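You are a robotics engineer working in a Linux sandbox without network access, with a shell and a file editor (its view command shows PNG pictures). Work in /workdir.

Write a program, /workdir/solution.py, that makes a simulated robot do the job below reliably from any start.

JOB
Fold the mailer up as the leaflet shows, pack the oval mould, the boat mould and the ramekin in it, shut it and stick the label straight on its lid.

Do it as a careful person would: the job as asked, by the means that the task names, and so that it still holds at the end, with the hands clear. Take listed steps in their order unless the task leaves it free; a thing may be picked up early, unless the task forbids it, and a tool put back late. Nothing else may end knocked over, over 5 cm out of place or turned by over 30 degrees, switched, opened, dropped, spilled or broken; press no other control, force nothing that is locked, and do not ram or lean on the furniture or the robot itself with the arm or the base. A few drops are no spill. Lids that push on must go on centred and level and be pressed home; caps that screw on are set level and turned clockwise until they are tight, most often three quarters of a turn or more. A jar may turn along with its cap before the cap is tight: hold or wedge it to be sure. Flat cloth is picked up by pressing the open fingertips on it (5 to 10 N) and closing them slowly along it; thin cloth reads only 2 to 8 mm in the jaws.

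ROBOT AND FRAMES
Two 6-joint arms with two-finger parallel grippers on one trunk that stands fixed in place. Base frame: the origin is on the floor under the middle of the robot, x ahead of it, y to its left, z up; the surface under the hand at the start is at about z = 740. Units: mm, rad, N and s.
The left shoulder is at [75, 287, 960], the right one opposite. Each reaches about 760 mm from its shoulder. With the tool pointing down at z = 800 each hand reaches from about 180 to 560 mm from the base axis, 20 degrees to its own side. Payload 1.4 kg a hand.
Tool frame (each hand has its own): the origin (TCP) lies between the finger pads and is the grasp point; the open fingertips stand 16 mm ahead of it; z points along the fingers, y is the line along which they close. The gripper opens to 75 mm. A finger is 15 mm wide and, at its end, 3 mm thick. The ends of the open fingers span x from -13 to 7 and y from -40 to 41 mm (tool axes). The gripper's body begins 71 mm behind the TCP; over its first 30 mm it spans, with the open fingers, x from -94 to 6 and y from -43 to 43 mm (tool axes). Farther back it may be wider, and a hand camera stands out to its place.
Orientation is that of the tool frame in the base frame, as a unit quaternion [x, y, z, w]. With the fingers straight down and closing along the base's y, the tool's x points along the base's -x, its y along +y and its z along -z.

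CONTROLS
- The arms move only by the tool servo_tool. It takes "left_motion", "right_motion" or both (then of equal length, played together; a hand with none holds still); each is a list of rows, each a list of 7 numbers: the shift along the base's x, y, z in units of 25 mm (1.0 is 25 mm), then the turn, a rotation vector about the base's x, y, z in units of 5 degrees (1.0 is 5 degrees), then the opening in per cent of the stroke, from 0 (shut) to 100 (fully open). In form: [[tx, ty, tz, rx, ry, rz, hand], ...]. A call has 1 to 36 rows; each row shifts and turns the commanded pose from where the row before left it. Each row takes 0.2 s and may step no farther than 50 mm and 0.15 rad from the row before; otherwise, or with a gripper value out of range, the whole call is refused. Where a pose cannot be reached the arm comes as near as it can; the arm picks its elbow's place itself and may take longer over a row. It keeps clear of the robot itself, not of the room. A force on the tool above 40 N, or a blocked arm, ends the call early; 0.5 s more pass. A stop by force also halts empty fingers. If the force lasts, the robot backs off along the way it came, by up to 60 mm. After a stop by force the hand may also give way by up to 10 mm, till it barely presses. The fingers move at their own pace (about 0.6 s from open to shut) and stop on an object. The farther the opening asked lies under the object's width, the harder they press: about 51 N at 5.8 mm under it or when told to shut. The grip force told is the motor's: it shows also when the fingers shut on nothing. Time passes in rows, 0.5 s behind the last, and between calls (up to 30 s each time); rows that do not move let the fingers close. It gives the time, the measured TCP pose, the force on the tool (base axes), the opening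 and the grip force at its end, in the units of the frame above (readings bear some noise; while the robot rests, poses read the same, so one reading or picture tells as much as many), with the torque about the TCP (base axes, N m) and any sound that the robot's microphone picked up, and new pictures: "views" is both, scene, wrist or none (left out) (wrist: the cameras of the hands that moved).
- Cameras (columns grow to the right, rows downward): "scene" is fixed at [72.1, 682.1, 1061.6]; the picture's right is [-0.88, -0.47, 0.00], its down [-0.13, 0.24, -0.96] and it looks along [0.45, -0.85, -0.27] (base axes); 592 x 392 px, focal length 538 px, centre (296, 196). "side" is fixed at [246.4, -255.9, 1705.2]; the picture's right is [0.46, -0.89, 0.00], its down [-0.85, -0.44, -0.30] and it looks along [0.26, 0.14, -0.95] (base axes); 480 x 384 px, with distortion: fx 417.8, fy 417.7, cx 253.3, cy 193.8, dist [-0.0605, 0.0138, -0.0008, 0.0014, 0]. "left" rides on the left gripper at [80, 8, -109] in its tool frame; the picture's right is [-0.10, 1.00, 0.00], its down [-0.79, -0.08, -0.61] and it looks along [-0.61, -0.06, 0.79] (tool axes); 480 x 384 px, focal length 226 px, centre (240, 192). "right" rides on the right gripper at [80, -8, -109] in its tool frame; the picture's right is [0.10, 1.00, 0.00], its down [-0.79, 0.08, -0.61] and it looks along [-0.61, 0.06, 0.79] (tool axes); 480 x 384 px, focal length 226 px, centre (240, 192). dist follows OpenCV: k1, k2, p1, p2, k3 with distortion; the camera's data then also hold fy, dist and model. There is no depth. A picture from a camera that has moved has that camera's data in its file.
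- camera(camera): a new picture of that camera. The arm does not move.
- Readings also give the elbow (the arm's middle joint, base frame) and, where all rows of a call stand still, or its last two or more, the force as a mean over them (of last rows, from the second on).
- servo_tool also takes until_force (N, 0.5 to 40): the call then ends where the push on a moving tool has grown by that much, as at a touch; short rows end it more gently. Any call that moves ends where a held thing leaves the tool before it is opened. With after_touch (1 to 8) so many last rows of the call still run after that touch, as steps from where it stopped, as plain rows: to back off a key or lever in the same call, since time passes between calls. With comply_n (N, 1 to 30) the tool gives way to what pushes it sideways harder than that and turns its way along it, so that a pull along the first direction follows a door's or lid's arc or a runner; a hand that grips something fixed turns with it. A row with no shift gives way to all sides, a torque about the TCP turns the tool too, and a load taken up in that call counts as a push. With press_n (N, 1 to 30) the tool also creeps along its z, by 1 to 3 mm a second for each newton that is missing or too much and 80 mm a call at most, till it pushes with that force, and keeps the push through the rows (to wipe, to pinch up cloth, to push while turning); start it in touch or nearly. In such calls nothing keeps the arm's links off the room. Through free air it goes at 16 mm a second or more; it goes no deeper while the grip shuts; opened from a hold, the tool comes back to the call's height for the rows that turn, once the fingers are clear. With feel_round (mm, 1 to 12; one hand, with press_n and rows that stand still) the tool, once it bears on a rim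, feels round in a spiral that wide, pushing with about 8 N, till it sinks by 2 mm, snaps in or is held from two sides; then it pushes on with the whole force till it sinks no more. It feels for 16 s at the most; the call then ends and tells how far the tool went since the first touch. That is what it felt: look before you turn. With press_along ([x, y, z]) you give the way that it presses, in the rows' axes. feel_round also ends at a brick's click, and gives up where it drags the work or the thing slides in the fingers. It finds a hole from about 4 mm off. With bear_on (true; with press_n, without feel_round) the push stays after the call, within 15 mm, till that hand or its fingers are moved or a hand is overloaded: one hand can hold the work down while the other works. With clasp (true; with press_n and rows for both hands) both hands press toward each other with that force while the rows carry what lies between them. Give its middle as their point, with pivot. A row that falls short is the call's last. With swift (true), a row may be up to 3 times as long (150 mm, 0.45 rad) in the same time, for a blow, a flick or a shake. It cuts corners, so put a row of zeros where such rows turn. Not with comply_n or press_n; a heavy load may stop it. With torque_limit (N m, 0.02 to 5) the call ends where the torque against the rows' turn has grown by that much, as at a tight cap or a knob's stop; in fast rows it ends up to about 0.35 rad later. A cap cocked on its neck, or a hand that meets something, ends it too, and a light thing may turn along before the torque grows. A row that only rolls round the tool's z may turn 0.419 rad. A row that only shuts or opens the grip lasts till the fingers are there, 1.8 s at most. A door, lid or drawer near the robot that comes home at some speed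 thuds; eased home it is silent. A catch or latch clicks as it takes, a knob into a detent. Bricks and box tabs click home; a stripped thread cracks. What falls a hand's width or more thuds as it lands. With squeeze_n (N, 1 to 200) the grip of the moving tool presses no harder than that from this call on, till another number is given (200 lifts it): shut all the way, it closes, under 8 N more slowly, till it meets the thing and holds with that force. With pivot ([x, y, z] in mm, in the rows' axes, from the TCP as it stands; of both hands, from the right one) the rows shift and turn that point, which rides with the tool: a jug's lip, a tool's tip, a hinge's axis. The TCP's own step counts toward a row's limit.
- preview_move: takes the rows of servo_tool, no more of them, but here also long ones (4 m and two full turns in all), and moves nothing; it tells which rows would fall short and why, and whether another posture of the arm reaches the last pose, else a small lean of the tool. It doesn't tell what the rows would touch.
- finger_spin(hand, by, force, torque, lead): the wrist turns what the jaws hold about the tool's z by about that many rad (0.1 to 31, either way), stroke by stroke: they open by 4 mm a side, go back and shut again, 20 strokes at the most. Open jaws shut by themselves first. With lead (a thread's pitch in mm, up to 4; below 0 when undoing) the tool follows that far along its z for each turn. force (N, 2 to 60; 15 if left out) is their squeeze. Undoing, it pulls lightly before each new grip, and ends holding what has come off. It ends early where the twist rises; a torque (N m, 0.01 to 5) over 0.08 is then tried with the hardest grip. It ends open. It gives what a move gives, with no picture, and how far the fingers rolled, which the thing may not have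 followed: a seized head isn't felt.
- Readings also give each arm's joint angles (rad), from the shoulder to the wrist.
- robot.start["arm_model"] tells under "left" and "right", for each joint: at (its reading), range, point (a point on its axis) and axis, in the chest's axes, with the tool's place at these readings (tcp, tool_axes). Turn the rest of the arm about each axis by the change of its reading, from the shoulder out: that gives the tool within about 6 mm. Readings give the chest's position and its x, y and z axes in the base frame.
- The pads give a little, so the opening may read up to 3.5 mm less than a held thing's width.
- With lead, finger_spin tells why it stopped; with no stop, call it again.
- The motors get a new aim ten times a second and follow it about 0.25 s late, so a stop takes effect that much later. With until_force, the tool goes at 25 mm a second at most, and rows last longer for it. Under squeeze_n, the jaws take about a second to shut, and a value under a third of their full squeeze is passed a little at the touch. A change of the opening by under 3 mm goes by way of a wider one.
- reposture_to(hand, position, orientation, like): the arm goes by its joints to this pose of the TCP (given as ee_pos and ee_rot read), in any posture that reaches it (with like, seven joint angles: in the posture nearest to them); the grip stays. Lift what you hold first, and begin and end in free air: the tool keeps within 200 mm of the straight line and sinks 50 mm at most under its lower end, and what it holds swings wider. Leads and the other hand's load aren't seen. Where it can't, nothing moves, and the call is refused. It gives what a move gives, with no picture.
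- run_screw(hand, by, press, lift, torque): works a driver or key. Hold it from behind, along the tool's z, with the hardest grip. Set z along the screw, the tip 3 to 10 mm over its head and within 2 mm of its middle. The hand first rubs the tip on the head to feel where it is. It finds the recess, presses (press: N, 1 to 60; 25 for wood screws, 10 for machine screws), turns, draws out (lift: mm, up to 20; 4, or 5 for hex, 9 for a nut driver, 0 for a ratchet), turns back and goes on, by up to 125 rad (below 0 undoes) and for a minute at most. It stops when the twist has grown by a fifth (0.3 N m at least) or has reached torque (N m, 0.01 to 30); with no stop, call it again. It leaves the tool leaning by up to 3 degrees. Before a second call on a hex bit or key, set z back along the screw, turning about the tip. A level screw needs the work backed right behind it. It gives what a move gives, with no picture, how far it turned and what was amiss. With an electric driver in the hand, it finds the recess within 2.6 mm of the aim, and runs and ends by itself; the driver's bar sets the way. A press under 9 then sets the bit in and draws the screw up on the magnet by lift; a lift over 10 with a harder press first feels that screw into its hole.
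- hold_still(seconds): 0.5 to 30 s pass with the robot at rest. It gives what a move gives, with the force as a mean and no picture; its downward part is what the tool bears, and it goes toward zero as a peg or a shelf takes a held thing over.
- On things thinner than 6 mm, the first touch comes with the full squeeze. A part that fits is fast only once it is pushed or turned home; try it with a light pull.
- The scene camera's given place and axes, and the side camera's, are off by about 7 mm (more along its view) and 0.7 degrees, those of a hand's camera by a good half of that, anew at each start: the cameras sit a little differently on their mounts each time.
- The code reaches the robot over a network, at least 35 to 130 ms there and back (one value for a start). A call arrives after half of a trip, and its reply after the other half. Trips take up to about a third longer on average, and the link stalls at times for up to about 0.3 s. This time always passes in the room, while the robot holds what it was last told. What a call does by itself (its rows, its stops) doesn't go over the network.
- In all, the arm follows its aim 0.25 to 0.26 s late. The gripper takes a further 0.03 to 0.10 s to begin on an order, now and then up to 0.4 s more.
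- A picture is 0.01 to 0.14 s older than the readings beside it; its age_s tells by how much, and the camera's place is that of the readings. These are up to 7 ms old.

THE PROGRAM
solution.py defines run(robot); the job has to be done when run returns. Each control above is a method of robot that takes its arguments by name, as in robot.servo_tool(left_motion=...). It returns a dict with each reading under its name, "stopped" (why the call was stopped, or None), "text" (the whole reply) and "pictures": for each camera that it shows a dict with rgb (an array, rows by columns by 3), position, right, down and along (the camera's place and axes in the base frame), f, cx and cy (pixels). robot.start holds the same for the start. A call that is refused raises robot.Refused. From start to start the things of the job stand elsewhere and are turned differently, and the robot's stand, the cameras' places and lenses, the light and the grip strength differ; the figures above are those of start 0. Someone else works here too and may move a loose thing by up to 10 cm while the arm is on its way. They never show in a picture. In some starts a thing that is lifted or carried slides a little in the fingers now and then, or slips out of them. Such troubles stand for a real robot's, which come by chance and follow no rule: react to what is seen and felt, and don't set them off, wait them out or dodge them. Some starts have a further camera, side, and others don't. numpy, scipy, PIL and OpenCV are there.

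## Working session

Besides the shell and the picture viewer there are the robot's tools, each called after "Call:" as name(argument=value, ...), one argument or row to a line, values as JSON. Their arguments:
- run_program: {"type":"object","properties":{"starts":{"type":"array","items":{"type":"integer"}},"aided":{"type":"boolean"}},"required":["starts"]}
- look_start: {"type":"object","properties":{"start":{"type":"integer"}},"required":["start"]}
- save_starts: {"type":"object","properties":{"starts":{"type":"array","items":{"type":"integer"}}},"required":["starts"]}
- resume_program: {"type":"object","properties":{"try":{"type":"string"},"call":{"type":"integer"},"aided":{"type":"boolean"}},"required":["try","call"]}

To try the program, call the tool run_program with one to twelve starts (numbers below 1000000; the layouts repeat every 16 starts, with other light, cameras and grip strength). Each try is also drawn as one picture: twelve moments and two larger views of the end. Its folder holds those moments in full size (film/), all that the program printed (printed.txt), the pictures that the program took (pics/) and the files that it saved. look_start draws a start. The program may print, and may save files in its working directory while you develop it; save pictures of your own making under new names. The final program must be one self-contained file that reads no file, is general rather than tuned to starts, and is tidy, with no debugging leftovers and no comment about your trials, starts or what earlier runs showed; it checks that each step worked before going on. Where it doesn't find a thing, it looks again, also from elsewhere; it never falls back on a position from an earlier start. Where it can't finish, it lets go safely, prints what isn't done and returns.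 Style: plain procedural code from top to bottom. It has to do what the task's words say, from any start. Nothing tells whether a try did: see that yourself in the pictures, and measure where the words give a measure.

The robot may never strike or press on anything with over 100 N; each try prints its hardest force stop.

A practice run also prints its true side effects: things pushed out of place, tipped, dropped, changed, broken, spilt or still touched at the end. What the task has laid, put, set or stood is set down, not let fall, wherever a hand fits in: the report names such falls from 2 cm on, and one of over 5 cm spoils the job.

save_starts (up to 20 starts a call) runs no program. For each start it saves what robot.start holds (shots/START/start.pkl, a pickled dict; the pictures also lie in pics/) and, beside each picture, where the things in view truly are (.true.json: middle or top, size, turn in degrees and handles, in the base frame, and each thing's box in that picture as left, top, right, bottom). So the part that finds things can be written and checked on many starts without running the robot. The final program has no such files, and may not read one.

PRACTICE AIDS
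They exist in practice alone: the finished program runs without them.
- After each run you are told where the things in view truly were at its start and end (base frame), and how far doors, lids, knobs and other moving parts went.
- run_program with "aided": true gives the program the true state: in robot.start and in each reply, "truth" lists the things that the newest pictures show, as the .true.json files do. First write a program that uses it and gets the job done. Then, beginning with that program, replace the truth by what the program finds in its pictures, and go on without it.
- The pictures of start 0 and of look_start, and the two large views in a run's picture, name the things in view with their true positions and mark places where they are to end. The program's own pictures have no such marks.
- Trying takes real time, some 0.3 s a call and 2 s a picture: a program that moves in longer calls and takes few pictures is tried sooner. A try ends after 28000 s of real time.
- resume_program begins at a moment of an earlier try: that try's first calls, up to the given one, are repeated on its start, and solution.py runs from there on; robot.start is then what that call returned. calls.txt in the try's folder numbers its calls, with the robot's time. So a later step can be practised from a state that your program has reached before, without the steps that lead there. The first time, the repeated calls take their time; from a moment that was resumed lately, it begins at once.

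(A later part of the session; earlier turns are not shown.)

```bash
cd /workdir && cat steps.py lid.py
```

```text
from seen import *
def under(c,r,t,lean,d=16):
    """tip of a pad that leans by lean and carries the edge of a panel of length r, hinged at c and raised by t"""
    if t<90-lean: return np.array([c-r*cs(t)[0],1.5+r*cs(t)[1]])+d*np.array([cs(lean)[1],-cs(lean)[0]])
    return np.array([c-(r-d)*cs(t)[0],1.5+(r-d)*cs(t)[1]])
def frontkey(t,N=0,outward=0):
    x,z=under(-51.5,57,t,18,10); c,s=cs(t)
    return key((18,20,90),[x-1.5*s,24,z-1.5*c],ramp(t,[72,80,120,150],[15,25,25,15]),(N*s-outward*c,0,N*c+outward*s))
def fold_front(robot):
    """press the front wall, which the left fingers straddle, nearly flat into the box, so that it springs back to upright; tells how far it went"""
    N=push(robot,L,[frontkey(t,1) for t in(72,72,95,115)],3,side=-1,most=4.5); angle,r,stuck=112,47,0
    for _ in range(24):
        k=frontkey(angle+8,N,np.clip(0.4*(47-r),-0.25*N,0.25*N)); play(robot,{L:path(L,[k],-1,still=2)})
        x,_,z=at_box(L,-1)-0.3*k[7:]-[-51.5,0,1.5]; before,angle,r=angle,np.degrees(np.arctan2(z,-x))%360+2,np.hypot(x,z)
        P('more',round(angle),'r',round(r),'N',round(N,1),S['r']['left_ft_force'])
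        if angle<before+3: stuck+=N>=24; N=min(N+3,24)
        if not 30<r<60: angle=0
        if not 90<angle<157 or stuck>2: break
    run_keys(robot,L,*[frontkey(t) for t in(max(angle-8,110),110,90,70)],key((18,20,90),[-80,24,80],25),key((18,25,60),[-60,110,120]),side=-1,step=15); P('off')
    return angle
def lidkey(t):
    c,s=cs(t); dn=7*s+28*max(c,0); r=np.interp(t,[30,145],[176,170])
    return key((np.interp(t,[30,90],[20,0]),np.interp(t,[30,90],[42,45]),np.interp(t,[100,145],[0,30])),[51.5+r*c+dn*s,55,1.5+r*s-dn*c])
def backkey(b,r,N=0):
    c,s=cs(b); d=ramp(r,[50,170],[3,6])
    return key((0,ramp(r,[45,170],[15,45]),ramp(r,[45,170],[45,23])),[51.5+r*c+d*s,ramp(r,[45,170],[35,55]),1.5+r*s-d*c],0,(-N*s*0.5,0,N*c))
HOLD=key((0,40,0),[-20,136,3])
def fold_back(robot):
    """swing the lid over from behind, then slide down to the back wall and press that nearly flat"""
    k=lidkey(20); out=np.r_[0,0,0,0,32,12,0,0,0,0]
    run_keys(robot,R,key((8,35,0),[30,150,90]),key((20,42,0),[170,165,130]),k+out*2,k+out,step=25); P('by',at_box(R))
    run_keys(robot,R,k+out,k,*[lidkey(t) for t in np.linspace(30,135,11)],step=20); P('lid',at_box(R))
    run_keys(robot,R,lidkey(135),backkey(135,130,1),backkey(135,80,2),backkey(135,45,3.5),step=15); P('slid',at_box(R))
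    push(robot,R,[backkey(t,45,1) for t in (135,144,152,158,163,167)],5,most=24,grow=2.5,slack=2,log='more')
    run_keys(robot,R,backkey(160,45),backkey(135,45),backkey(135,80),backkey(135,130),*[lidkey(t) for t in np.linspace(135,80,6)],step=20); P('back')
    run_keys(robot,R,lidkey(80),lidkey(80)+out*2,key((0,45,0),[100,175,120]),step=25); P('off')
GRIP=key((0,35,90),[-51.5,48,30])
def on_card(h): return 1<S['r'][h+'_width']<4.5
def grip_front(robot,h):
    for _ in range(3):
        run_keys(robot,h,mv(GRIP,-7,30,55,50),mv(GRIP,-7,0,0,50),step=15,tol=2)
        run_keys(robot,h,mv(GRIP,-7,0,0,50),mv(GRIP,0,0,0,12),GRIP,still=3); P('grip',at_box(h),S['r'][h+'_width'])
        if on_card(h): return
        ungrip(robot,h); observe(robot,h)
    raise RuntimeError('the fingers miss the front wall')
def ungrip(robot,h):
    run_keys(robot,h,GRIP,mv(GRIP,-3,0,0,30),mv(GRIP,-3,35,50,30),step=20)
def earkey(sg,e,more=0):
    if sg>0:
        p,n=spot('bearL',51.5+ramp(e,[-60,-30,45,90],[24,16,16,22]),84.8+ramp(e,[-60,-30],[33,34]),-ramp(e,[-60,0,60],[14,10,6]),back=ramp(e,[-60,0,90,120,155],[86,88,88,86,84]),bearL=e)
        att=(ramp(e,[25,55,80,115,150],[0,20,42,48,53]),ramp(e,[45,122,150],[45,18,10]),0)
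    else:
        p,n=spot('fearL',-51.5-24,84.8+36,-ramp(e,[-60,0,60],[14,9,6]),front=90,fearL=e)
        att=(ramp(e,[0,90,135],[20,12,6]),ramp(e,[0,60],[20,30]),90)
    return key(att,p,0,n*ramp(e,[-30,0,90,140],[0,0.8+more,1.2+more,2.6] if sg>0 else [0,1.3+more,2+more,1.8]))
def sweep_ear(robot,h,sg,more):
    """sweep an ear round flat against its wall; tells whether the fingertip kept to its arc"""
    k=earkey(sg,-62); end=165 if sg>0 else 155
    run_keys(robot,h,*([key((0,45,0),[60,165,90]),mv(k,10,55,50),mv(k,10)] if sg>0 else [key((15,35,60),[-30,165,100]),mv(k,z=55)]),k,step=20,tol=2.5); P('at',at_box(h))
    for a,b,n,most in((-58,90,9,15),(90,end,6,12)):
        run_keys(robot,h,*[earkey(sg,e,more) for e in np.linspace(a,b,n)],step=12); P('ear',b,earkey(sg,b)[3:6],at_box(h))
        kept=np.hypot(*(at_box(h)-earkey(sg,b)[3:6])[:2])<most
        if not kept: break
    back=[earkey(sg,e) for e in(end,115,85,72)] if kept else [np.r_[earkey(sg,b)[:3],at_box(h),0,0,0,0]]
    run_keys(robot,h,*map(free,back),mv(free(back[-1]),0,15,45),step=15); P('off',W())
    return kept
LID=key((2,40,90),[55,45,135])
def grip_lid(robot,h):
    for _ in range(3):
        run_keys(robot,h,key((5,40,60),[30,190,170],75),mv(LID,5,95,75,75),mv(LID,5,w=75),step=20,tol=3)
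        run_keys(robot,h,mv(LID,5,w=75),mv(LID,w=15),LID,LID,load(LID,(0,0,-5)),still=2); P('lid',at_box(h),S['r'][h+'_width'],W())
        if on_card(h): return
        ungrip_lid(robot,h); observe(robot,h)
    raise RuntimeError('the fingers miss the lid')
def ungrip_lid(robot,h):
    run_keys(robot,h,LID,mv(LID,w=30),mv(LID,0,95,75,30),key((5,40,60),[20,190,150],30),step=25)
def anchor(h): S[h]['held']=true_pose(h)
def carry(robot,h,B):
    go(robot,h,B@inv(S['box'])@S[h]['aim'],step=10,rstep=0.04,learn=False); S['box']=B
def rolled(h,a,F=0):
    c=np.array([0,88.2*SIDE[h],0]); Rm=rotv([-np.radians(a)*SIDE[h],0,0]); B=S['box']
    return track(h,[B@pose(Rm,c-Rm@c)@inv(B)@S[h]['held']],step=5,rstep=0.03,still=0)+[(S[h]['held'],S[h]['grip'],np.array([0,0,-F]))]*(F>0)
def sidekey(a):
    c,s=cs(a); r=104; d=np.interp(a,[15,60],[14,6])
    return key((np.interp(a,[20,70],[15,40]),np.interp(a,[45,90],[40,20]),0),[-8,88.2+r*c+d*s,1.5+r*s-d*c],0,(0,-s*0.8,c*0.8))
def overkey(b):
    c,s=cs(b); r=np.interp(b,[0,90],[46,48]); d=np.interp(b,[0,70],[6,1.5]); y=87-r*s+d*c
    return key((40,np.interp(b,[0,75],[20,0]),0),[-8,y,59.6+r*c+d*s],np.interp(b,[30,80],[0,64]),(0,-c*1.8,-s*1.8))
def tuckkey(b,wide=0):
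    c,s=cs(b); r=42; y=81.4-r*c-1.5*s
    return key((40,0,0),[np.interp(b,[0,60],[-8,0]),y,59.6-r*s+1.5*c+ramp(b,[65,90],[0,7])],np.interp(b,[0,20,60,90],[103+wide,100+wide,92,89.9])-y,(0,0,-2*c))
def roll_side(robot,h):
    o=OTHER[h]; a=(20,40,0)
    both(robot,**{h:path(h,[key(a,[0,215,130]),key(a,[0,232,85])]),o:rolled(o,17)}); P('rolled',W())
    run_keys(robot,h,key(a,[0,232,85]),key(a,[0,220,58]),key(a,[0,188,56]),sidekey(42),step=12); P('under',at_box(h))
    both(robot,**{h:path(h,[sidekey(t) for t in(42,51,60)]),o:rolled(o,0)}); P('60',at_box(h),W())
    run_keys(robot,h,*[sidekey(t) for t in np.linspace(60,90,5)]); P('side',at_box(h),W())
    run_keys(robot,h,*[overkey(t) for t in np.linspace(0,90,10)],side=-1); P('over',overkey(90)[3:6],at_box(h,-1))
    tuck(robot,h,0)
    for _ in range(2):
        if 'click' in S['heard']: break
        run_keys(robot,h,key((40,35,0),[-8,83,115],70),key((40,35,0),[-8,81,76],70),key((40,35,0),[-8,34,80],70,(0,-3.5,0)),key((40,10,0),[-8,42,54],50,(0,-2,0)),tuckkey(35),side=-1); P('again',at_box(h,-1))
        tuck(robot,h,35)
    if 'click' not in S['heard']: raise RuntimeError('the '+h+' side wall does not latch')
    run_keys(robot,h,key((30,20,0),[-20,135,110],10),step=20)
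def tuck(robot,h,first):
    S['heard']=[]; log=lambda n:P(n,at_box(h,-1),S['r'][h+'_width'],S['r'][h+'_grip_force'],S['heard'],A(h[0].upper()+'top',h[0].upper()+'inner'))
    for wide in(0,8,12):
        run_keys(robot,h,*[tuckkey(t,wide) for t in np.linspace(first,60,4)],side=-1,step=5); log('down')
        if at_box(h,-1)[2]<45: break
        run_keys(robot,h,free(mv(tuckkey(0,12),z=5)),side=-1,still=3)
    run_keys(robot,h,*[tuckkey(t) for t in np.linspace(60,90,4)],side=-1,step=5)
    log('tuck'); k=key((40,0,0),[0,84.8,25],15); w=9.7; width=S['r'][h+'_width']
    for i in range(8):
        if 'click' in S['heard']: break
        if i: run_keys(robot,h,k)
        if i or width>10.3: width=jaw(robot,h,w)[0]
        play(robot,{h:path(h,[np.r_[k[:5],21,S[h]['grip'],0,0,-6]],still=1)}); log((round(w,1),width)); jaw(robot,h,15)
        w+=0.3*(width<9.5)-0.3*(width>10.3)
    jaw(robot,h,25); run_keys(robot,h,mv(k,w=10),mv(k,z=59,w=10),step=20); log('off')
    seat(robot,h)
def seat(robot,h):
    a=(25,45,0)
    run_keys(robot,h,key((35,10,0),[0,75,90]),key(a,[3,63,75]),key(a,[3,63,54]),key(a,[3,63,54],0,(0,0,-10)),step=10,still=2); P('seat',at_box(h),S['heard'])
    run_keys(robot,h,key(a,[3,63,54]),key(a,[0,70,90]),step=20); P('off',S['heard'])
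def W(): return A('front','back','lid')
def locate(robot,h,**folded):
    """look at the box that no hand holds, and fetch it back if it has left its place"""
    short=observe(robot,h,**folded)
    if apart(S['box'],S['work'])>35: grip_front(robot,h); carry(robot,h,S['work']); ungrip(robot,h); observe(robot,h)
    return short
def swap(robot,h):
    """this hand takes the front wall over from the other"""
    o=OTHER[h]; ungrip(robot,o); run_keys(robot,o,OUT); observe(robot,h); grip_front(robot,h)
    if apart(S['box'],S['work'])>15: carry(robot,h,S['work'])
    observe(robot,o)
def fold_walls(robot):
    observe(robot,R,front=68,back=27); press(robot,R,(8,35,0),[22,50],25); astride=key((18,20,90),[-88,24,38],45)
    for _ in range(3):
        angle=fold_front(robot); observe(robot,L,front=84,fearL=-38,fearR=-38)
        if angle>150: break
        run_keys(robot,L,mv(astride,0,40,80),mv(astride,z=50),astride,side=-1,step=15)
    else: raise RuntimeError('the front wall does not stay up')
    press(robot,L,HOLD[:3],HOLD[3:5],25); run_keys(robot,R,key((8,35,0),[22,50,20]),key((8,35,0),[30,90,70]),step=25); mark('front')
    for _ in range(3):
        fold_back(robot)
        if observe(robot,R,back=87,bearL=-35,bearR=-35)<14: mark('back'); return
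    raise RuntimeError('the back wall does not stay up')
def fold_ear(robot,h,sg):
    name=('bear' if sg>0 else 'fear')+h[0].upper()
    for more in(0,1.5,3,3):
        kept=sweep_ear(robot,h,sg,more)
        if observe(robot,h,**{name:87})<20 and kept: mark(name); return
    raise RuntimeError('an ear does not stay in')
def fold_ears(robot):
    grip_front(robot,R); run_keys(robot,L,mv(HOLD,z=15),mv(HOLD,-20,20,80)); S['work'][0,3]=390; carry(robot,R,S['work']); observe(robot,L,front=89,back=90)
    grip_lid(robot,L); ungrip(robot,R); observe(robot,R); fold_ear(robot,R,1)
    ungrip_lid(robot,L); locate(robot,R); grip_lid(robot,R); observe(robot,L); fold_ear(robot,L,1)
    grip_front(robot,L); ungrip_lid(robot,R); observe(robot,R); fold_ear(robot,R,-1)
    swap(robot,R); fold_ear(robot,L,-1)
def fold_side(robot,h):
    t=h[0].upper(); anchor(OTHER[h]); roll_side(robot,h)
    if observe(robot,h,**{name+t:90 for name in('outer','top','inner','fear','bear')})>25: raise RuntimeError('the '+h+' side wall does not stay up')
    mark('side'+t)
def fold_sides(robot):
    fold_side(robot,L); swap(robot,L); fold_side(robot,R)
from steps import *
def lidpt(lam,r,d,y):
    """a point r along the lid from its crease and d in front of it, the lid being tipped forward by lam"""
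    c,s=cs(lam); return np.array([53-r*s-d*c,y,59.1+r*c-d*s])
def steady(o,down,F=np.zeros(3),p=np.zeros(3)):
    """a row that keeps a holding hand where it took hold, bearing down and taking up the other hand's force F at p"""
    T=S[o]['held']; return [(T,0,np.r_[[0,0,-down]-F,TIP,np.cross(p-at(T,TIP),-F)])]
def take_lid(robot,o):
    """the box's frame follows this hand from now on, as if the lid that it pinches stood upright"""
    p=at_box(o); S['box']=S['box']@shifted(np.eye(4),[p[0]+S['r'][o+'_width']/2-53.7,0,0])
    anchor(o); S[o].update(rel=inv(S[o]['held'])@S['box'],way=np.zeros(6),F=np.zeros(3)); play(robot,{o:steady(o,4)})
def creep(robot,h,keyat,hinge,axes,first,last,N,name):
    """bend a panel of the lid step by step with one fingertip, pushing as hard as it takes"""
    o=OTHER[h]; grid=np.linspace(first,last+30,30)
    bearing=lambda p:np.degrees(np.arctan2(-(p-hinge)[0],(p-hinge)[axes]))%360
    table=np.unwrap([bearing(keyat(t)[3:6]) for t in grid],period=360); table-=360*(table[0]>180); goal=first
    for i in range(24):
        S['box']=true_pose(o)@S[o]['rel']; p=at_box(h,-1); a=np.interp((bearing(p)+90)%360-90,table,grid)
        P('creep',round(a),'r',round(np.hypot(*(p-hinge)[[0,axes]])),'N',round(N,1),p,A(name,'lid'))
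        if a>last-5 and goal==last: return
        if i: N=np.clip(N+np.clip((goal-a-4)/8,-1,1),2.5,9)
        goal=min(a+20,last); S[h]['F']=np.zeros(3); tr=[kpose(h,load(keyat(t),keyat(t)[7:]*N),-1) for t in((a+goal)/2,goal,goal)]
        play(robot,{h:tr,o:[steady(o,4,0.8*F[:3]*[1,1,0],at(T,F[3:]))[0] for T,_,F in tr]})
    raise RuntimeError('a wing of the lid does not bend')
def wingkey(w):
    c,s=cs(w); r=ramp(w,[100,150],[36,33]); d=r*s-ramp(w,[0,45,90,135],[8,6,3,1.5])*c; y=77+r*c+ramp(w,[0,90,150],[0,4,2])*s
    gap=ramp(w,[50,85],[0,d+8]) if w<85 else d+ramp(w,[85,150,175],[8,4,-4])
    return key((0,ramp(w,[80,150],[55,74]),90),lidpt(0,47,d,y),max(gap,0),(-c,-s,0))
def bend_wing(robot,h):
    k=free(wingkey(-28)); o=OTHER[h]
    run_keys(robot,h,key((5,45,80),[30,190,150]),mv(k,0,45,25),k,side=-1,step=20,tol=3); P('at',at_box(h,-1))
    run_keys(robot,h,k,free(wingkey(5)),side=-1)
    creep(robot,h,wingkey,lidpt(0,47,0,77),1,0,145,2.5,h[0].upper()+'wing')
    play(robot,{h:path(h,[load(wingkey(w),wingkey(w)[7:]*N) for w,N in((145,3),(160,2),(175,0))],side=-1,still=2),o:steady(o,4)}); P('flat',S['r'][h+'_width'],at_box(h))
    run_keys(robot,h,*[free(wingkey(w)) for w in(175,150,120,100)],mv(free(wingkey(100)),0,60,25),side=-1,step=15); P('off',W())
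TOP=key((2,35,90),lidpt(0,84,0,42))
def grip_top(robot,h):
    for _ in range(3):
        run_keys(robot,h,key((5,40,70),[30,170,210],60),mv(TOP,0,55,80,60),mv(TOP,w=60),step=20,tol=3)
        run_keys(robot,h,mv(TOP,w=60),mv(TOP,w=15),TOP,still=3); P('top',at_box(h),S['r'][h+'_width'],W())
        if on_card(h): return
        ungrip_top(robot,h); observe(robot,h)
    raise RuntimeError('the fingers miss the lid')
def ungrip_top(robot,h):
    k=np.r_[TOP[:3],at_box(h),0,0,0,0]
    run_keys(robot,h,k,mv(k,w=30),mv(k,0,55,80,30),key((5,40,70),[20,170,210],30),step=25)
def flappt(lam,f,rho,off,y):
    c,s=cs(f); return lidpt(lam,100.9+rho*c+off*s,rho*s-off*c,y)
def twistkey(lam,f,w=0,rho=14): return key((lam+f,25,90),flappt(lam,f,rho,0,25),w)
def twist_flap(robot,h):
    log=lambda n:P(n,at_box(h),S['r'][h+'_width'],A('flap','lid','back','Lwing','Rwing'))
    run_keys(robot,h,twistkey(0,0,50,70)+np.r_[0,0,0,0,35,0,0,0,0,0],twistkey(0,0,50),step=20,tol=2)
    run_keys(robot,h,twistkey(0,0,50),twistkey(0,0,15),twistkey(0,0),still=3); log('pinch')
    for a,b in(((0,0),(-15,55)),((-15,55),(-35,114))):
        run_keys(robot,h,load(twistkey(*a),(0,0,-2)),load(twistkey(*b),(0,0,-2)),still=4); log(b)
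    run_keys(robot,h,twistkey(-35,114),twistkey(-24,88),twistkey(-8,61)); log('back')
    run_keys(robot,h,twistkey(-8,61),twistkey(-8,61,30),twistkey(-8,61,30,75)+np.r_[0,0,0,0,28,0,0,0,0,0],step=15); log('off')
def rearkey(lam,r,back,w,n=0,N=0,f=0):
    c,s=cs(lam+f); cl,sl=cs(lam)
    return key((back,45,90),lidpt(lam,r,-1.5,24)+[ramp(lam,[0,40],[4,0]),0,0],w,(-N*c-n*cl,0,-N*s-n*sl))
def roofkey(lam,f,n=0):
    r=ramp(f,[60,90,119],[85,80,72]); d=lidpt(lam,r,-1.5,0)-flappt(lam,f,36,1.5,0); N=max(f-58,0)*0.045
    return rearkey(lam,r,np.degrees(np.arctan2(d[2],d[0])),np.linalg.norm(d),(n*85-N*(36+101*cs(f)[0]))/r,N,f)
def shut(robot,h):
    log=lambda n:P(n,at_box(h,1),at_box(h,-1),S['r'][h+'_width'],A('flap','lid','back','Lwing','Rwing'),at_box(OTHER[h],-1))
    k=rearkey(-24,85,0,75); S['heard']=[]
    run_keys(robot,h,mv(k,0,35,70),mv(k,0,15,25),k,side=1,step=15,tol=2); log('at')
    run_keys(robot,h,k,rearkey(5,85,-5,75,1),side=1); log('on')
    n=push(robot,h,[rearkey(lam,85,ramp(lam,[5,42],[-5,-18]),75,1) for lam in(5,24,42,42)],1.5,side=1,most=5,slack=3,log='tip'); log(n)
    keys=[rearkey(42,85,-18,75,n),rearkey(42,85,-18,48,n),roofkey(42,60,n),roofkey(43,76,n),roofkey(45,92,n),roofkey(48,108,n),roofkey(52,119,n),roofkey(60,119,n),roofkey(67,115,n),rearkey(73,70,24,40,n*1.3),rearkey(82,69,9,54,n+2),rearkey(93,69,5,60,8)]
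    for a,b in zip(keys,keys[1:]): run_keys(robot,h,a,b,side=1,step=6); log(b[3:6])
    run_keys(robot,h,rearkey(85,69,5,60),rearkey(60,69,5,60),key((10,45,90),[-10,130,170],40),side=1,step=15); log(S['heard'])
STRIP=key((10,45,0),[0,85,61],9)
def hold_strip(robot,h):
    run_keys(robot,h,key((15,40,0),[-20,170,150],9),mv(STRIP,0,25,45),mv(STRIP,z=13),side=-1,step=20,tol=1.5)
    run_keys(robot,h,mv(STRIP,z=13),mv(STRIP,z=-1),load(mv(STRIP,z=-1),(0,-1,-10)),side=-1,step=4,still=2); P('strip',at_box(h,-1))
    run_keys(robot,h,load(mv(STRIP,z=-1),(0,-1,-10)),load(mv(STRIP,z=-1),(0,-1.5,-24)),side=-1,still=2); P('strip',at_box(h,-1),S['r'][h+'_ft_force'])
def let_strip(robot,h):
    run_keys(robot,h,load(STRIP,(0,0,-12)),STRIP,mv(STRIP,0,10,15),mv(STRIP,0,60,60),side=-1,step=20)
def fold_wing(robot,h):
    """fold a wing of the lid, which the other hand holds"""
    observe(robot,h)
    for _ in range(3):
        take_lid(robot,OTHER[h]); bend_wing(robot,h)
        if observe(robot,h,**{'wing'+h[0].upper():93})<15: mark('wing'+h[0].upper()); return
    raise RuntimeError('a wing of the lid does not stay in')
def fold_wings(robot):
    locate(robot,R); grip_top(robot,R); fold_wing(robot,L)
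    ungrip_top(robot,R); run_keys(robot,R,OUT); locate(robot,L); grip_top(robot,L); fold_wing(robot,R); ungrip_top(robot,L)
def shut_lid(robot):
    locate(robot,L); hold_strip(robot,L); observe(robot,R); mark('strip'); over=key((10,35,80),[45,150,235],50)
    for _ in range(3):
        run_keys(robot,R,OUT,over,step=25); twist_flap(robot,R); run_keys(robot,R,key((30,30,80),[-40,150,220]),step=25)
        if observe(robot,R,flap=58)<25: break
    else: raise RuntimeError('the tuck flap does not stay bent')
    mark('flap'); run_keys(robot,R,OUT,mv(over,35,w=25),step=25); shut(robot,R); let_strip(robot,L); run_keys(robot,L,OUT)
    if observe(robot,R,lid=90,flap=90,wingL=90,wingR=90,back=88)>12: raise RuntimeError('the lid is not shut')
    mark('shut')
```

```bash
cd /workdir && cat seen.py begin.py pre.py label.py pack.py chain.py dev.py mk.sh sum.sh
```

```text
from ops import *
from room import *
import pickle
VIEW=key((18,18,45),[-50,100,130])
OUT=key((10,40,45),[-20,190,130])
def brownness(rgb):
    a=balanced(rgb); return np.minimum(a[...,0]-a[...,2],4*(a[...,0]-a[...,1]))
def fit_box(v,B,ang):
    """the box's pose that matches its outline in a picture: the share of the outline that does, the pose, the folds and the camera in the box's frame"""
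    names=NAMES[1:]; start=np.array([ang.get(n,0.) for n in names]); x=np.zeros(9+len(names))
    spread=np.r_[8,8,4,[0.3]*3,[1.5]*3,[7 if ang.get(n) else 3 for n in names]]; moved=lambda x:B@pose(rotv([0,0,np.radians(x[2])]),[x[0],x[1],0])
    model=lambda x:(frames(dict(zip(names,start+x[9:]))),inv(moved(x))@nudge(v['C'],x[3:9]))
    for reach in(18,14,10,7,5,3,2,2):
        m=match_edges(v,*model(x),reach); w=2/reach/np.sqrt(1+(edge_gaps(*model(x),m)/(reach/3))**2)
        x=solve(lambda x:np.r_[edge_gaps(*model(x),m)*w,x/spread],x,1,0.01)
    return (np.abs(edge_gaps(*model(x),m))<1).sum()/max(m[4],60),moved(x),dict(zip(names,start+x[9:])),model(x)[1]
def search_box(v,B,ang):
    """poses far and wide round B at which the box would cover the card in the picture"""
    F=frames(ang)[SAMP[::5,0].astype(int)]; P=np.einsum('ijk,ik->ij',F[:,:3,:2],SAMP[::5,1:3]-4*SAMP[::5,3:5])+F[:,:3,3]
    card=np.where(v['mask']>0,0.6,colours(v['rgb'])[0]); g=np.stack(np.meshgrid(*[np.arange(-120,121,10.)]*2,[0]),-1).reshape(-1,1,3); found=[]
    for a in range(-30,31,10):
        u=proj(v['C'],at(B@turned(a),P)+g); score=map_coordinates(card,[u[...,1],u[...,0]],order=0,cval=0.6).mean(1)
        found.append((score.max(),shifted(B@turned(a),g[score.argmax(),0])))
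    return [B for _,B in sorted(found,key=lambda f:-f[0])[:3]]
def sight_box(v):
    """the best fit of the box in a picture, first where it was last and then round about"""
    v['f']=brownness(v['rgb']); fit=fit_box(v,S['box'],S['ang'])
    if fit[0]>0.5: return fit
    other=max((fit_box(v,B,S['ang']) for B in search_box(v,S['box'],S['ang'])),key=lambda f:f[0])
    return other if other[0]>fit[0]+0.1 else fit
def silhouette(C,ang):
    mask=np.zeros((384,480),np.uint8)
    draw_hulls(mask,C,[at(T,np.c_[poly,np.full(len(poly),THICK/2)]) for T,poly in zip(frames(ang),POLY)]); return mask
def fold_seen(v,fit,name):
    """a panel's angle: as fitted, unless card shows where it would stand at a smaller one"""
    _,_,ang,C=fit; votes=np.where(colours(v['rgb'])[0],1,-2)*(cv2.dilate(silhouette(C,ang),np.ones((7,7)))|v['mask']==0)
    return max([(100,ang[name])]+[((votes*silhouette(C,{**ang,name:a})).sum(),a) for a in np.arange(-60,ang[name],5.)])[1]
def apart(A_,B):
    """how far two poses of the box differ at its sides"""
    return np.linalg.norm(at(A_,[[0,100,0],[0,-100,0]])-at(B,[[0,100,0],[0,-100,0]]),axis=1).max()
def observe(robot,h,slack=0,**folded):
    """look at the box with a free hand and note its pose, if that differs by more than slack; tells how far the named panels fall short of their angles"""
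    S['ang'].update(folded); run_keys(robot,h,OUT,step=25,still=0); before=S['box']
    for k in(VIEW,mv(VIEW,0,30,70),mv(VIEW,-20,80,110)):
        run_keys(robot,h,k); v=look(robot,h); fit=sight_box(v)
        if fit[0]>0.35: break
    audit(robot,v,fit,folded)
    if fit[0]<=0.35: raise RuntimeError('the mailer is not to be seen')
    far=apart(fit[1],before); S['view']=v
    if far>30: go(robot,h,raised(S[h]['aim'],120))
    if far>slack: S['box']=fit[1]
    run_keys(robot,h,*[mv(OUT,z=120)]*int(far>30),OUT,step=25,still=0)
    return max([a-fold_seen(v,fit,name) for name,a in folded.items()],default=0)
def audit(robot,v,fit,folded):
    share,B,ang,_=fit; d=inv(S['box'])@B; out=dict(v=v,B0=S['box'],a0=dict(S['ang']),folded=folded); text=''
    if dev.R[0].known and 'G' in S:
        Bt=S['G']@true_box(); e=inv(Bt)@B; out.update(B=Bt,ang=angles()); text=f"err {e[:2,3]} {heading(e):.1f} "
    print('obs',v['h'],round(share,2),'moved',d[:2,3],round(heading(d),1),text,*[f'{n}={fold_seen(v,fit,n):.0f}' for n in folded],*[f'{n}~{a:.0f}' for n,a in ang.items() if abs(a-S['ang'].get(n,0))>9])
    pickle.dump(out,open(f'obs{dev.R[0].n:03d}.pkl','wb'))
from pack import *
from seen import *
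def survey(robot):
    """find the table, the label and the moulds in the pictures taken so far"""
    V=S['views']; S['table']=find_table(V); S['bare']=bare_map(V,S['box']); S['moulds']={}; S['ang']={}
    S['label']=next(l for l in map(find_label,V[::-1]) if l is not None)
    for name in list(MOULDS)[::-1]: S['moulds'][name]=max((find_mould(v,name) for v in V),key=lambda f:f[0])[1]
    choose_places()
def choose_places():
    """where the blank is first bent and where it is folded: clear of the neighbour, the feeder and the leaflet"""
    y=max(np.clip(at(S['table'],[100,495,0])[1],-45,0),S['label'][1,3]+325); edge=at(S['table'],[0,-S['table'][1,3],0])[0]
    S['first']=planar(min(edge+122,390),max(y,-15),0); S['work']=planar(min(edge+155,390),y,0); print('table',S['table'][:2,3],'first',S['first'][:2,3])
def blend(A_,B,t): return planar(*(A_[:2,3]*(1-t)+B[:2,3]*t),heading(A_)*(1-t)+heading(B)*t)
def clear_way(robot):
    """put aside the moulds that lie on the blank or in its way"""
    poses=[blend(a,b,t) for a,b in((S['box'],S['first']),(S['first'],planar(395,S['work'][1,3],0))) for t in np.linspace(0,1,7)]
    for name in list(MOULDS)[::-1]:
        h=SEATS[name][0]
        for _ in range(4):
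            if swept(at(S['moulds'][name],mould_points(name)),poses).min()>(1 if _ else 10): break
            spy(robot,h,name); park(robot,h,name,poses)
    S['wanted']=None
def see_blank(robot,h):
    B=S['box']; az=np.degrees(np.arctan2(B[1,3]-300*SIDE[h],B[0,3]-60))
    for tilt,dist in((20,260),(10,330)):
        travel(robot,h,gaze(h,az,tilt,0,at(B,[20,30*SIDE[h],0]),dist),0); v=look(robot,h)
        if measure_blank(v,B): S['box']=flatten(v['C']@inv(v['seen'])); return
    raise RuntimeError('the blank is not in sight')
def drag_hold(h,poses):
    """the hand's lean and a spot on the blank at which it has room in all these poses of the blank"""
    holds=[(att,[x,y*SIDE[h],THICK]) for x,y in((0,115),(32,115),(150,100)) for att in((5,22,45),(-5,22,80))]
    return max(holds,key=lambda hold:min(20,margin(h,[lean(h,*hold[0],at(B,hold[1])+[0,0,z]) for B in poses for z in(0,60)],0)))
def drag(robot,goal,F=7):
    """slide the flat blank under the fingertips of both hands"""
    start=S['box']; holds={h:drag_hold(h,[start,goal]) for h in HANDS}; spots={h:holds[h][1] for h in HANDS}
    T=lambda h,B,z=0:lean(h,*holds[h][0],at(B,spots[h])+[0,0,z])
    for h in HANDS: travel(robot,h,T(h,start,60),0)
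    play(robot,{h:track(h,[T(h,start,10)]) for h in HANDS}); settle(robot,HANDS,2)
    play(robot,{h:track(h,[T(h,start)],step=5,still=0)+[(T(h,start),0,np.array([0,0,-F]))]*2 for h in HANDS})
    way={h:at(goal,spots[h])-at(start,spots[h]) for h in HANDS}; pull={h:way[h]/(np.linalg.norm(way[h])+3)*0.45*F for h in HANDS}
    steps=np.linspace(0,1,int(max(map(np.linalg.norm,way.values()))/10)+2)[1:]
    for _ in range(4):
        play(robot,{h:[(T(h,blend(start,goal,t)),0,pull[h]-[0,0,F]) for t in[*steps,1]] for h in HANDS}); steps=[1]; lag={h:-miss(h)*[1,1,0] for h in HANDS}; print('drag',*lag.values(),*pull.values())
        if max(map(np.linalg.norm,lag.values()))<2.5: break
        for h in HANDS: pull[h]=pull[h]+np.clip(0.7*lag[h]/yielding(h,tip(h),lag[h]/np.linalg.norm(lag[h])),-3,3)
    play(robot,{h:track(h,[T(h,goal),T(h,goal,60)],step=15) for h in HANDS}); S['box']=goal
def straighten(robot):
    for _ in range(4):
        see_blank(robot,L); d=inv(S['first'])@S['box']; print('blank',d[:2,3],round(heading(d),1))
        if abs(d[0,3])<7 and abs(d[1,3])<12 and abs(heading(d))<4: return
        travel(robot,L,rest(L)); drag(robot,blend(S['box'],S['first'],1.15)); travel(robot,R,rest(R))
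def gauge():
    if dev.R[0].known: S['G']=S['box']@inv(true_box())
def prepare(robot):
    calibrate(robot); survey(robot); gauge(); mark('cal')
    for h in HANDS: travel(robot,h,rest(h))
    clear_way(robot); mark('clear')
from begin import *
def rubkey(t,N,steep):
    """the fingertip that lifts the blank's front edge by friction, raised by t about the back crease"""
    c,s=cs(t); return key((steep,12,90),[51.5-160*c,24,160*s-0.5],75,(N*c+1.2*s,0,1.2*c-N*s))
def liftkey(t):
    """the same fingertip once the edge rests on its pad"""
    x,z=under(51.5,160,t,18,ramp(t,[35,60],[16,24])); c,s=cs(t); N=ramp(t,[35,50],[3.5,1.2])
    return key((18,20,90),[x,24,z],ramp(t,[40,60],[75,30]),(N*c,0,0.3*N*s))
def heldkey(t,w):
    c,s=cs(t); return key((18,20,90),[39.8-103*c,24,33+103*s],w)
PIN=key((-17,50,60),[92,-24,3])
def touch_edge(robot,k,N):
    """set the fingertip on the table before the front edge and slide it up against the edge"""
    run_keys(robot,L,mv(k,-7,0,25),mv(k,-7,0,8),side=-1,step=10,tol=1.5)
    run_keys(robot,L,mv(k,-7,0,8),load(mv(k,-7),(0,0,-4)),side=-1,step=4)
    run_keys(robot,L,load(mv(k,-7),(0,0,-4)),load(k,(N+1,0,-3)),side=-1,step=2,still=2)
def lift_base(robot,N):
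    """raise the blank's front half about the back crease; tells whether the fingers then hold the front wall"""
    steep=np.clip((S['box'][0,3]-318)/1.8,4,18); k=free(rubkey(0,0,steep)); log=lambda n:P(n,at_box(L,-1),W())
    travel(robot,L,kpose(L,mv(k,-3,0,70),-1)[0],75); travel(robot,R,kpose(R,mv(PIN,z=55))[0],0); press(robot,R,PIN[:3],PIN[3:5],21)
    touch_edge(robot,k,N); run_keys(robot,L,*[rubkey(t,N,steep) for t in(0,2,4,8,16,25)],side=-1,step=6); log('up')
    run_keys(robot,L,*[rubkey(t,n,steep) for t,n in((25,N),(16,N),(9,N-1))],mv(k,-7,0,22),side=-1,step=6)
    touch_edge(robot,k,N-1); log('touch'); run_keys(robot,L,*[rubkey(t,N,steep) for t in(0,2,4,8,14,20)],liftkey(35),side=-1,step=6); log('on')
    run_keys(robot,L,*[liftkey(t) for t in np.linspace(35,62,6)],heldkey(66,25),heldkey(66,10),heldkey(66,0),side=-1,step=10,still=3); P('pinch',at_box(L,-1),S['r']['left_width'],W())
    run_keys(robot,R,mv(PIN,z=12),key((0,42,70),[105,90,70]),key((5,40,90),[60,150,130]),step=20)
    return on_card(L)
def prefold(robot):
    """bend the front wall up by lifting the base with it and laying the base down again"""
    for N in(5,6.5,4,6):
        straighten(robot); mark('straight')
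        if lift_base(robot,N): break
        travel(robot,R,rest(R))
    else: raise RuntimeError('the front edge cannot be lifted')
    run_keys(robot,L,*[heldkey(t,0) for t in np.linspace(66,0,8)],side=-1,step=12); P('down',at_box(L,-1),W())
    S['box']=shifted(S['box'],bv([7,0,0])); carry(robot,L,S['work']); mark('pre')
from pre import *
def pinch_pose(B,x,z,y=0):
    """the tool's pose for a flat pinch at the near end of a label that lies along B's x"""
    Rm=rotv([0,np.radians(36),0])@tool(-30,90,-90,[0,0,0])[:3,:3]; return B@pose(Rm,np.array([x,y,z])-Rm@TIP)
HELD=inv(pinch_pose(np.eye(4),0,0))@pose(rotv([0,np.radians(36),0]),[0,0,0])@pose(np.eye(3),[29,0,0])
def tell(name):
    if not dev.R[0].known: return
    a=thing('label'); b=true_box(); print(name,at(inv(b),a['centre']),'yaw',round(a['yaw']+90-heading(b)),a['tilt'],a['foot_top_z'],'tip',where(R),where(L),b[:2,3])
def keep(v,name,B):
    im=v['rgb'].copy()
    for u in proj(v['C'],at(B,np.c_[label_outline()[0],np.zeros(48)])): cv2.circle(im,tuple(np.int32(u+0.5)),0,(255,0,0),-1)
    cv2.imwrite(name+'.png',im[...,::-1]); pickle.dump((v,B),open(name+'.pkl','wb'))
def seek_label(robot):
    last=S['label'][:3,3]; az=np.degrees(np.arctan2(last[1]+300,last[0]-60))
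    for tilt,dist in((15,230),(5,300)):
        travel(robot,R,gaze(R,az,tilt,0,last,dist),75); B=find_label(look(robot,R))
        if B is not None: S['label']=B; return
    raise RuntimeError('the label is not to be seen')
def take_label(robot):
    """pinch the end of the label that stands out of the feeder and peel the label off"""
    for _ in range(3):
        seek_label(robot); B=S['label']; travel(robot,R,pinch_pose(B,-75,70,10),24); go(robot,R,pinch_pose(B,-62,18,8),step=15)
        B=fit_label(look(robot,R),B,(9,5,4,2,2))
        if B is None: go(robot,R,pinch_pose(S['label'],-75,70,10)); print('no refit'); continue
        print('refit',(inv(S['label'])@B)[:3,3],heading(inv(S['label'])@B))
        go(robot,R,pinch_pose(B,-44,5),step=10,tol=1.5); go(robot,R,pinch_pose(B,-29,4),step=5,tol=1); jaw(robot,R,0)
        go(robot,R,pinch_pose(B,-27,20),pinch_pose(B,-28,45),pinch_pose(B,-40,80),step=6); go(robot,R,pinch_pose(B,-85,80),step=15); tell('taken')
        if fit_label(look(robot,R),B) is None: return
        jaw(robot,R,24)
    raise RuntimeError('the label does not come off the feeder')
ABOVE=key((-4,20,90),[40,40,170])
def lay_label(robot):
    """touch the label's far end to the lid, roll the rest down, and draw the fingers out while the other hand pins it"""
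    spot=lambda:S['box']@shifted(np.eye(4),[0,-20,61]); arc=lambda a:pinch_pose(spot(),28-57*cs(a)[0],57*cs(a)[1]+6); a=(-4,28,90); aside=key(a,[40,130,140])
    observe(robot,L,slack=9); run_keys(robot,L,OUT,aside); travel(robot,R,raised(arc(38),45)); go(robot,R,raised(arc(38),14),step=12,tol=1); tell('over')
    run_keys(robot,L,aside,ABOVE,step=25); v=look(robot,L); share,B,_,_=sight_box(v); due=(B@inv(S['box']) if share>0.35 else np.eye(4))@true_pose(R)@HELD; keep(v,'held',due)
    seen=fit_label(v,due,(14,9,5,3,2),0.3); trim=np.eye(4)
    if seen is not None: d=inv(due)@seen; trim=HELD@inv(shifted(turned(heading(d)),[d[0,3],d[1,3],0]))@inv(HELD); print('trim',share,d[:3,3],heading(d))
    go(robot,R,raised(arc(38),10)@trim,step=5,tol=1); go(robot,R,*[arc(t)@trim for t in(38,28,16,4)],step=4); tell('laid')
    press(robot,L,a,[26,-20],14,z=60); jaw(robot,R,8); T=S[R]['aim']
    go(robot,R,shifted(T,bv([-24,0,0])),step=2); tell('out'); run_keys(robot,L,key(a,[26,-20,60]),key(a,[28,-20,85]),ABOVE,aside,step=20)
    go(robot,R,shifted(T,bv([-35,-30,45])),step=15); travel(robot,R,rest(R)); run_keys(robot,L,aside,ABOVE,key(a,[15,-20,85]),step=25)
    for x in(9,-9,-28):
        run_keys(robot,L,key(a,[at_box(L)[0],-20,72]),key(a,[x,-20,72]),key(a,[x,-20,60]),key(a,[x,-20,60],0,(0,0,-9)),step=6,still=2)
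    run_keys(robot,L,key(a,[-28,-20,75]),ABOVE,step=20); v=look(robot,L); share,B,_,_=sight_box(v); due=B@inv(S['box'])@spot(); keep(v,'stuck',due); seen=fit_label(v,due,(14,9,5,3,2)); tell('end')
    run_keys(robot,L,ABOVE,aside,step=25)
    if seen is None: raise RuntimeError('the label is not seen on the lid')
    print('label',(inv(due)@seen)[:3,3],heading(inv(due)@seen))
def stick_label(robot):
    take_label(robot); mark('label'); lay_label(robot)
from lid import *
SEATS={'oval':(R,0,42.5,[(36,1,0)]),'boat':(L,0,-52,[(36,1,0)]),'ramekin':(L,19.5,-9.7,[(15,-1,0),(25,-1,0)])}
SLANTS=[(back,side,along) for back in(5,22,36,-12) for side in(1,-1) for along in(0,45,-45,90)]
def thing(n): return [a for a in dev.R[0].known.values() if n in a['name']][0]
def snap(robot,tag,name,cams):
    if not dev.R[0].known: return
    a=thing(name); b=true_box()
    print(name,tag,at(inv(b),a['centre']),'yaw',round((a['yaw']+180-heading(b))%180-90),'tilt',a['tilt'],a['foot_top_z'],S['r'][cams[0]+'_width'])
def grasp(h,name,back,side,along):
    """the tool's pose in the frame of a mould whose wall it pinches, so many degrees along the rim from the middle of a side"""
    a,b,height=MOULDS[name]; c,s=cs(along); k=side*SIDE[h]; slope,inset=(5,1.5) if a==b else (15,3)
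    return shifted(turned(-k*np.degrees(np.arctan2(b*s,a*c)))@lean(h,back,side*slope,0,[0,0,height/2+0.5]),[(a-inset)*s,k*(b-inset)*c,0])
PINCH=28
def ease(h,T):
    """how much room the arm has for a grasp, less a little for a wrist that is turned far"""
    room=margin(h,[raised(T,z) for z in(0,25,55,90)],PINCH)
    return room if room<0 else min(room,14)-abs(reach(h,T)[5])**3
def holds(h,name,B,slants):
    """the ways to take a mould, best first: their ease, the mould's frame and the grasp"""
    ways=[(B@turned(a),grasp(h,name,*slant),slant[2]) for slant in slants if name=='oval' or not slant[2] for a in range(0,360,45 if name=='ramekin' else 180)]
    return sorted(((ease(h,B@G)-abs(along)/20,B,G) for B,G,along in ways),key=lambda c:-c[0])
def swept(P,poses): return np.min([blank_gap((P[...,:2]-B[:2,3])@B[:2,:2]) for B in poses],0)
def parking(h,name,ways,poses):
    """a way to hold the mould, and a bare place off the blank's way where it can be put down and taken up again"""
    packer=SEATS[name][0]; x,y=np.moveaxis((GRID-S['table'][:2,3])@S['table'][:2,:2],-1,0)
    room=np.min([x-25,805-y,swept(GRID,poses),S['bare']+8,box_gap((GRID-S['label'][:2,3])@S['label'][:2,:2],[33,0],[72,60])-25]+[np.linalg.norm(GRID-B[:2,3],axis=-1)-MOULDS[n][0]-8 for n,B in S['moulds'].items() if n!=name],0); places=[]
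    P=GRID[::4,::4][room[::4,::4]>15]; cost=np.linalg.norm(P-S['moulds'][name][:2,3],axis=1)+np.maximum(np.linalg.norm(P-[60,300*SIDE[packer]],axis=1)-450,0)
    for a in range(-90,91,30):
        least=on_grid(room,P[:,None]+at(turned(a),mould_points(name)[:72:6])[:,:2]).min(1)
        places+=[(c-8*min(g,22),*p,a) for c,g,p in zip(cost,least,P) if g>3]
    tried=[(0,0,0)]
    for _,*p in sorted(places):
        if np.abs(np.subtract(tried,p)).max(1).min()<min(20+len(tried)/5,29): continue
        tried.append(p); B=planar(*p)
        if len(tried)>500: break
        if max(ease(packer,B@grasp(packer,name,*slant)) for slant in SEATS[name][3])<7: continue
        for way in ways:
            if ease(h,B@way[2])>7: return *way[1:],B
    raise RuntimeError('no place for the '+name)
def best(ways): return [w for w in ways[:6] if w[0]>min(ways[0][0]-2,8)]
def spy(robot,h,name):
    """look for a mould from above where it was last seen, then from farther off"""
    last=S['moulds'][name][:3,3]; az=np.degrees(np.arctan2(last[1]-300*SIDE[h],last[0]-60)); S['wanted']=None
    for dist,most in((260,130),(340,300)):
        poses=[gaze(h,az+da,tilt,0,last,dist) for tilt in(5,20,-8,35) for da in(0,-30,30)]
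        for T in sorted(poses,key=lambda T:-min(margin(h,[T],75),25))[:2]:
            travel(robot,h,T,75); share,B=find_mould(look(robot,h),name,last,most); print('spy',share)
            if share>0.5: S['moulds'][name]=B; S['wanted']=name; return B
    raise RuntimeError(name+' not found')
def pick(robot,h,name,B,G):
    """take hold of a mould; tells whether it is in the fingers"""
    travel(robot,h,raised(B@G,90),PINCH)
    for d in(35,0):
        seen,share=fit_mould(tinted(look(robot,h)),name,B,(14,9,5,3,2)); print('pick',d,round(share,2),(inv(B)@seen)[:2,3],round(heading(inv(B)@seen)))
        if share<0.4 or np.linalg.norm((seen-B)[:3,3])>(20 if d else 9): go(robot,h,raised(B@G,90)); return False
        B=S['moulds'][name]=shifted(B,(seen-B)[:3,3]) if name=='ramekin' or reach(h,seen@G) is None else seen
        go(robot,h,raised(B@G,max(d,9)),step=12,tol=2)
    go(robot,h,B@G,step=4,tol=1.5); snap(robot,'at',name,[h]); a,b=MOULDS[name][:2]
    jaw(robot,h,0); S[h]['load']=[[*at(inv(G),[x,y,10]),12] for x in(12-a,a-12) for y in(12-b,b-12)]
    go(robot,h,raised(B@G,35),step=10); snap(robot,'up',name,[h])
    return holding(robot,h,name)
def holding(robot,h,name):
    """tells whether the mould is still held; if not, the hand opens and rises"""
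    if 1<S['r'][h+'_width']<8: return True
    S['moulds'][name]=planar(*tip(h)[:2],0); release(robot,h,PINCH); return False
def release(robot,h,w):
    jaw(robot,h,w); S[h]['load']=[]; go(robot,h,raised(S[h]['aim'],20),raised(S[h]['aim'],70),step=12)
def park(robot,h,name,poses):
    """put a mould aside, where the blank will not come and where it is easily taken up"""
    B,G,place=parking(h,name,best(holds(h,name,S['moulds'][name],SLANTS)),poses); print('park',place[:2,3],heading(place))
    if not pick(robot,h,name,B,G): return
    travel(robot,h,raised(place@G,35))
    if not holding(robot,h,name): return
    go(robot,h,raised(place@G,8),step=10,tol=2); go(robot,h,place@G,step=4,learn=False)
    release(robot,h,PINCH); S['moulds'][name]=place; snap(robot,'parked',name,[h])
def seat_pose(h,name):
    _,x,y,_=SEATS[name]; s=SIDE[h]; B=S['box']@shifted(np.eye(4),[x,y,THICK])
    if name=='ramekin': return B@turned(-90*s)
    Rm=rotv([np.radians(10)*s,0,0]); foot=np.array([0,-s*(MOULDS[name][1]-5),0])
    return B@pose(Rm,foot-Rm@foot)
def stow(robot,h,name,G):
    """carry the held mould over the side wall and set it on the box's floor"""
    s=SIDE[h]; over=lambda z,y=0:shifted(seat_pose(h,name)@G,bv([0,y,z])); beside=s*150-SEATS[name][2]
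    travel(robot,h,over(72,beside)); observe(robot,OTHER[h],slack=9)
    if not holding(robot,h,name): return False
    go(robot,h,over(72,s*12),step=20); snap(robot,'over',name,[h,'scene'])
    go(robot,h,over(30,s*3),step=10,tol=1.5); go(robot,h,over(6),step=6,tol=1); go(robot,h,over(0),step=3,learn=False); snap(robot,'down',name,[h,'scene'])
    release(robot,h,16); snap(robot,'off',name,[h,'side'])
    go(robot,h,over(80,s*12),over(80,beside+s*60),step=25); return True
def pack_one(robot,name):
    h=SEATS[name][0]
    for _ in range(6):
        score,B,G=holds(h,name,spy(robot,h,name),SEATS[name][3])[0]; print('seen',B[:2,3],'ease',score)
        if score<4: park(robot,h,name,[S['box']])
        elif pick(robot,h,name,B,G) and stow(robot,h,name,G):
            del S['moulds'][name]; locate(robot,h); B,share=fit_mould(tinted(S['view']),name,S['box']@shifted(turned(0),[*SEATS[name][1:3],THICK])); print('packed',name,share,(inv(S['box'])@B)[:2,3]); mark(name); return
    raise RuntimeError('the '+name+' cannot be packed')
def pack_moulds(robot):
    S['work']=shifted(S['work'],[22,10,0]); carry(robot,L,S['work']); ungrip(robot,L); S['standing']=True; run_keys(robot,L,OUT); locate(robot,R)
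    for name in SEATS:
        if name=='boat': locate(robot,L)
        pack_one(robot,name)
from label import *
STEPS=[prepare,prefold,fold_walls,fold_ears,fold_sides,pack_moulds,fold_wings,shut_lid,stick_label]
def whole(robot,first=0):
    if first: fresh(robot,L); fresh(robot,R)
    for step in STEPS[first:]: step(robot); mark('_'+step.__name__)
    for h in HANDS: travel(robot,h,rest(h))
    robot.camera(camera='scene'); print('DONE')
for k,step in enumerate(STEPS): globals()['from_'+step.__name__]=lambda robot,k=k:whole(robot,k)
def t(robot):
    S['ang']={**{n+t:90 for t in 'LR' for n in('outer','top','inner','fear','bear')},'front':89,'back':90}; whole(robot,5)
import sys,pickle,os,builtins,time,traceback
import numpy as np, devlog, core
np.set_printoptions(precision=1,suppress=True,linewidth=200)
R=[None]; SEEN={}
def short(n): return n[7:].replace('left ','L').replace('right ','R').replace('front ear','fear').replace('back ear','bear').replace(' wall','').replace('wall ','').replace('lid wing','wing').replace('tuck ','')
def truth():
    t=R[0].last.get('truth') or []
    return ' '.join(f"{short(a['name'])}={a['now']:.0f}" for a in sorted(t,key=lambda a:short(a['name'])) if 'now' in a and abs(SEEN.get(a['name'],0)-a['now'])>1.5 and not SEEN.update({a['name']:a['now']}))+' '+' '.join(f"@{a['centre']} {a['yaw']+90:.0f} t{a['tilt']}" for a in t if a['name']=='mailer')
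def P(*a): print(*a,truth())
def mark(name):
    pickle.dump((R[0].n,core.S),open(f'mark_{name}.pkl','wb')); print('MARK',name)
def launch(robot,fn,resume=None):
    robot=devlog.Proxy(robot); R[0]=robot; f=open('out.txt','w'); t0=time.time()
    builtins.print=lambda *a,**k:(f.write(' '.join(map(str,(robot.n,)+a))+'\n'),f.flush())
    for m in list(sys.modules.values()):
        if getattr(m,'__file__','') and str(m.__file__).startswith('/workdir/') and hasattr(m,'mark'): m.mark=mark; m.note=P
    watch()
    if resume:
        robot.n,s=pickle.load(open(resume,'rb')); core.S.update(s)
    else: core.begin(robot.start)
    try: fn(robot)
    except Exception: print(traceback.format_exc())
    mark('end'); print('END real',round(time.time()-t0),'cpu',round(time.process_time()),'sim',robot.last.get('time_s'))
def watch():
    import room
    play=core.play
    def watched(robot,tracks,*a,**k):
        if 'table' in core.S:
            for h,t in tracks.items():
                q=core.joints(h); least={}
                for T,w,F in t[::2]+t[-1:]:
                    q=core.ik(h,T,q)[0]
                    for n,g in room.room_gap(h,q,w,6,True).items(): least[n]=min(least.get(n,99),g)
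                near={n:g for n,g in least.items() if g<6 and n not in('box','lid','table')}
                if near: print('NEAR',h,near)
        return play(robot,tracks,*a,**k)
    for m in list(sys.modules.values()):
        if str(getattr(m,'__file__','')).startswith('/workdir/') and getattr(m,'play',None) is play: m.play=watched
#!/bin/bash
# usage: mk.sh module func [run mark]   -> writes stub; prints call number for resume
RES=None
if [ -n "$3" ]; then RES="'/workdir/runs/$3/mark_$4.pkl'"; python3 -c "import pickle;print('resume call',pickle.load(open($RES,'rb'))[0])"; fi
cat > /workdir/solution.py <<EE
import sys,os
os.environ['OPENBLAS_NUM_THREADS']='1'
sys.path.insert(0,'/workdir')
import dev,$1
def run(robot): dev.launch(robot,$1.$2,$RES)
EE
#!/bin/bash
# short summary of the newest run(s)
n=${1:-$(ls /workdir/runs | tail -1 | cut -c1-3)}
for d in /workdir/runs/${n}_*; do echo "== $(basename $d): $(grep ' MARK _' $d/out.txt | tail -1) | $(grep -h 'Error' $d/out.txt | tail -1 | cut -c1-100) | $(grep ' END' $d/out.txt) | stops $(grep -c 'STOP.*force' $d/out.txt) notes $(grep -c NOTE $d/out.txt)"; done
```

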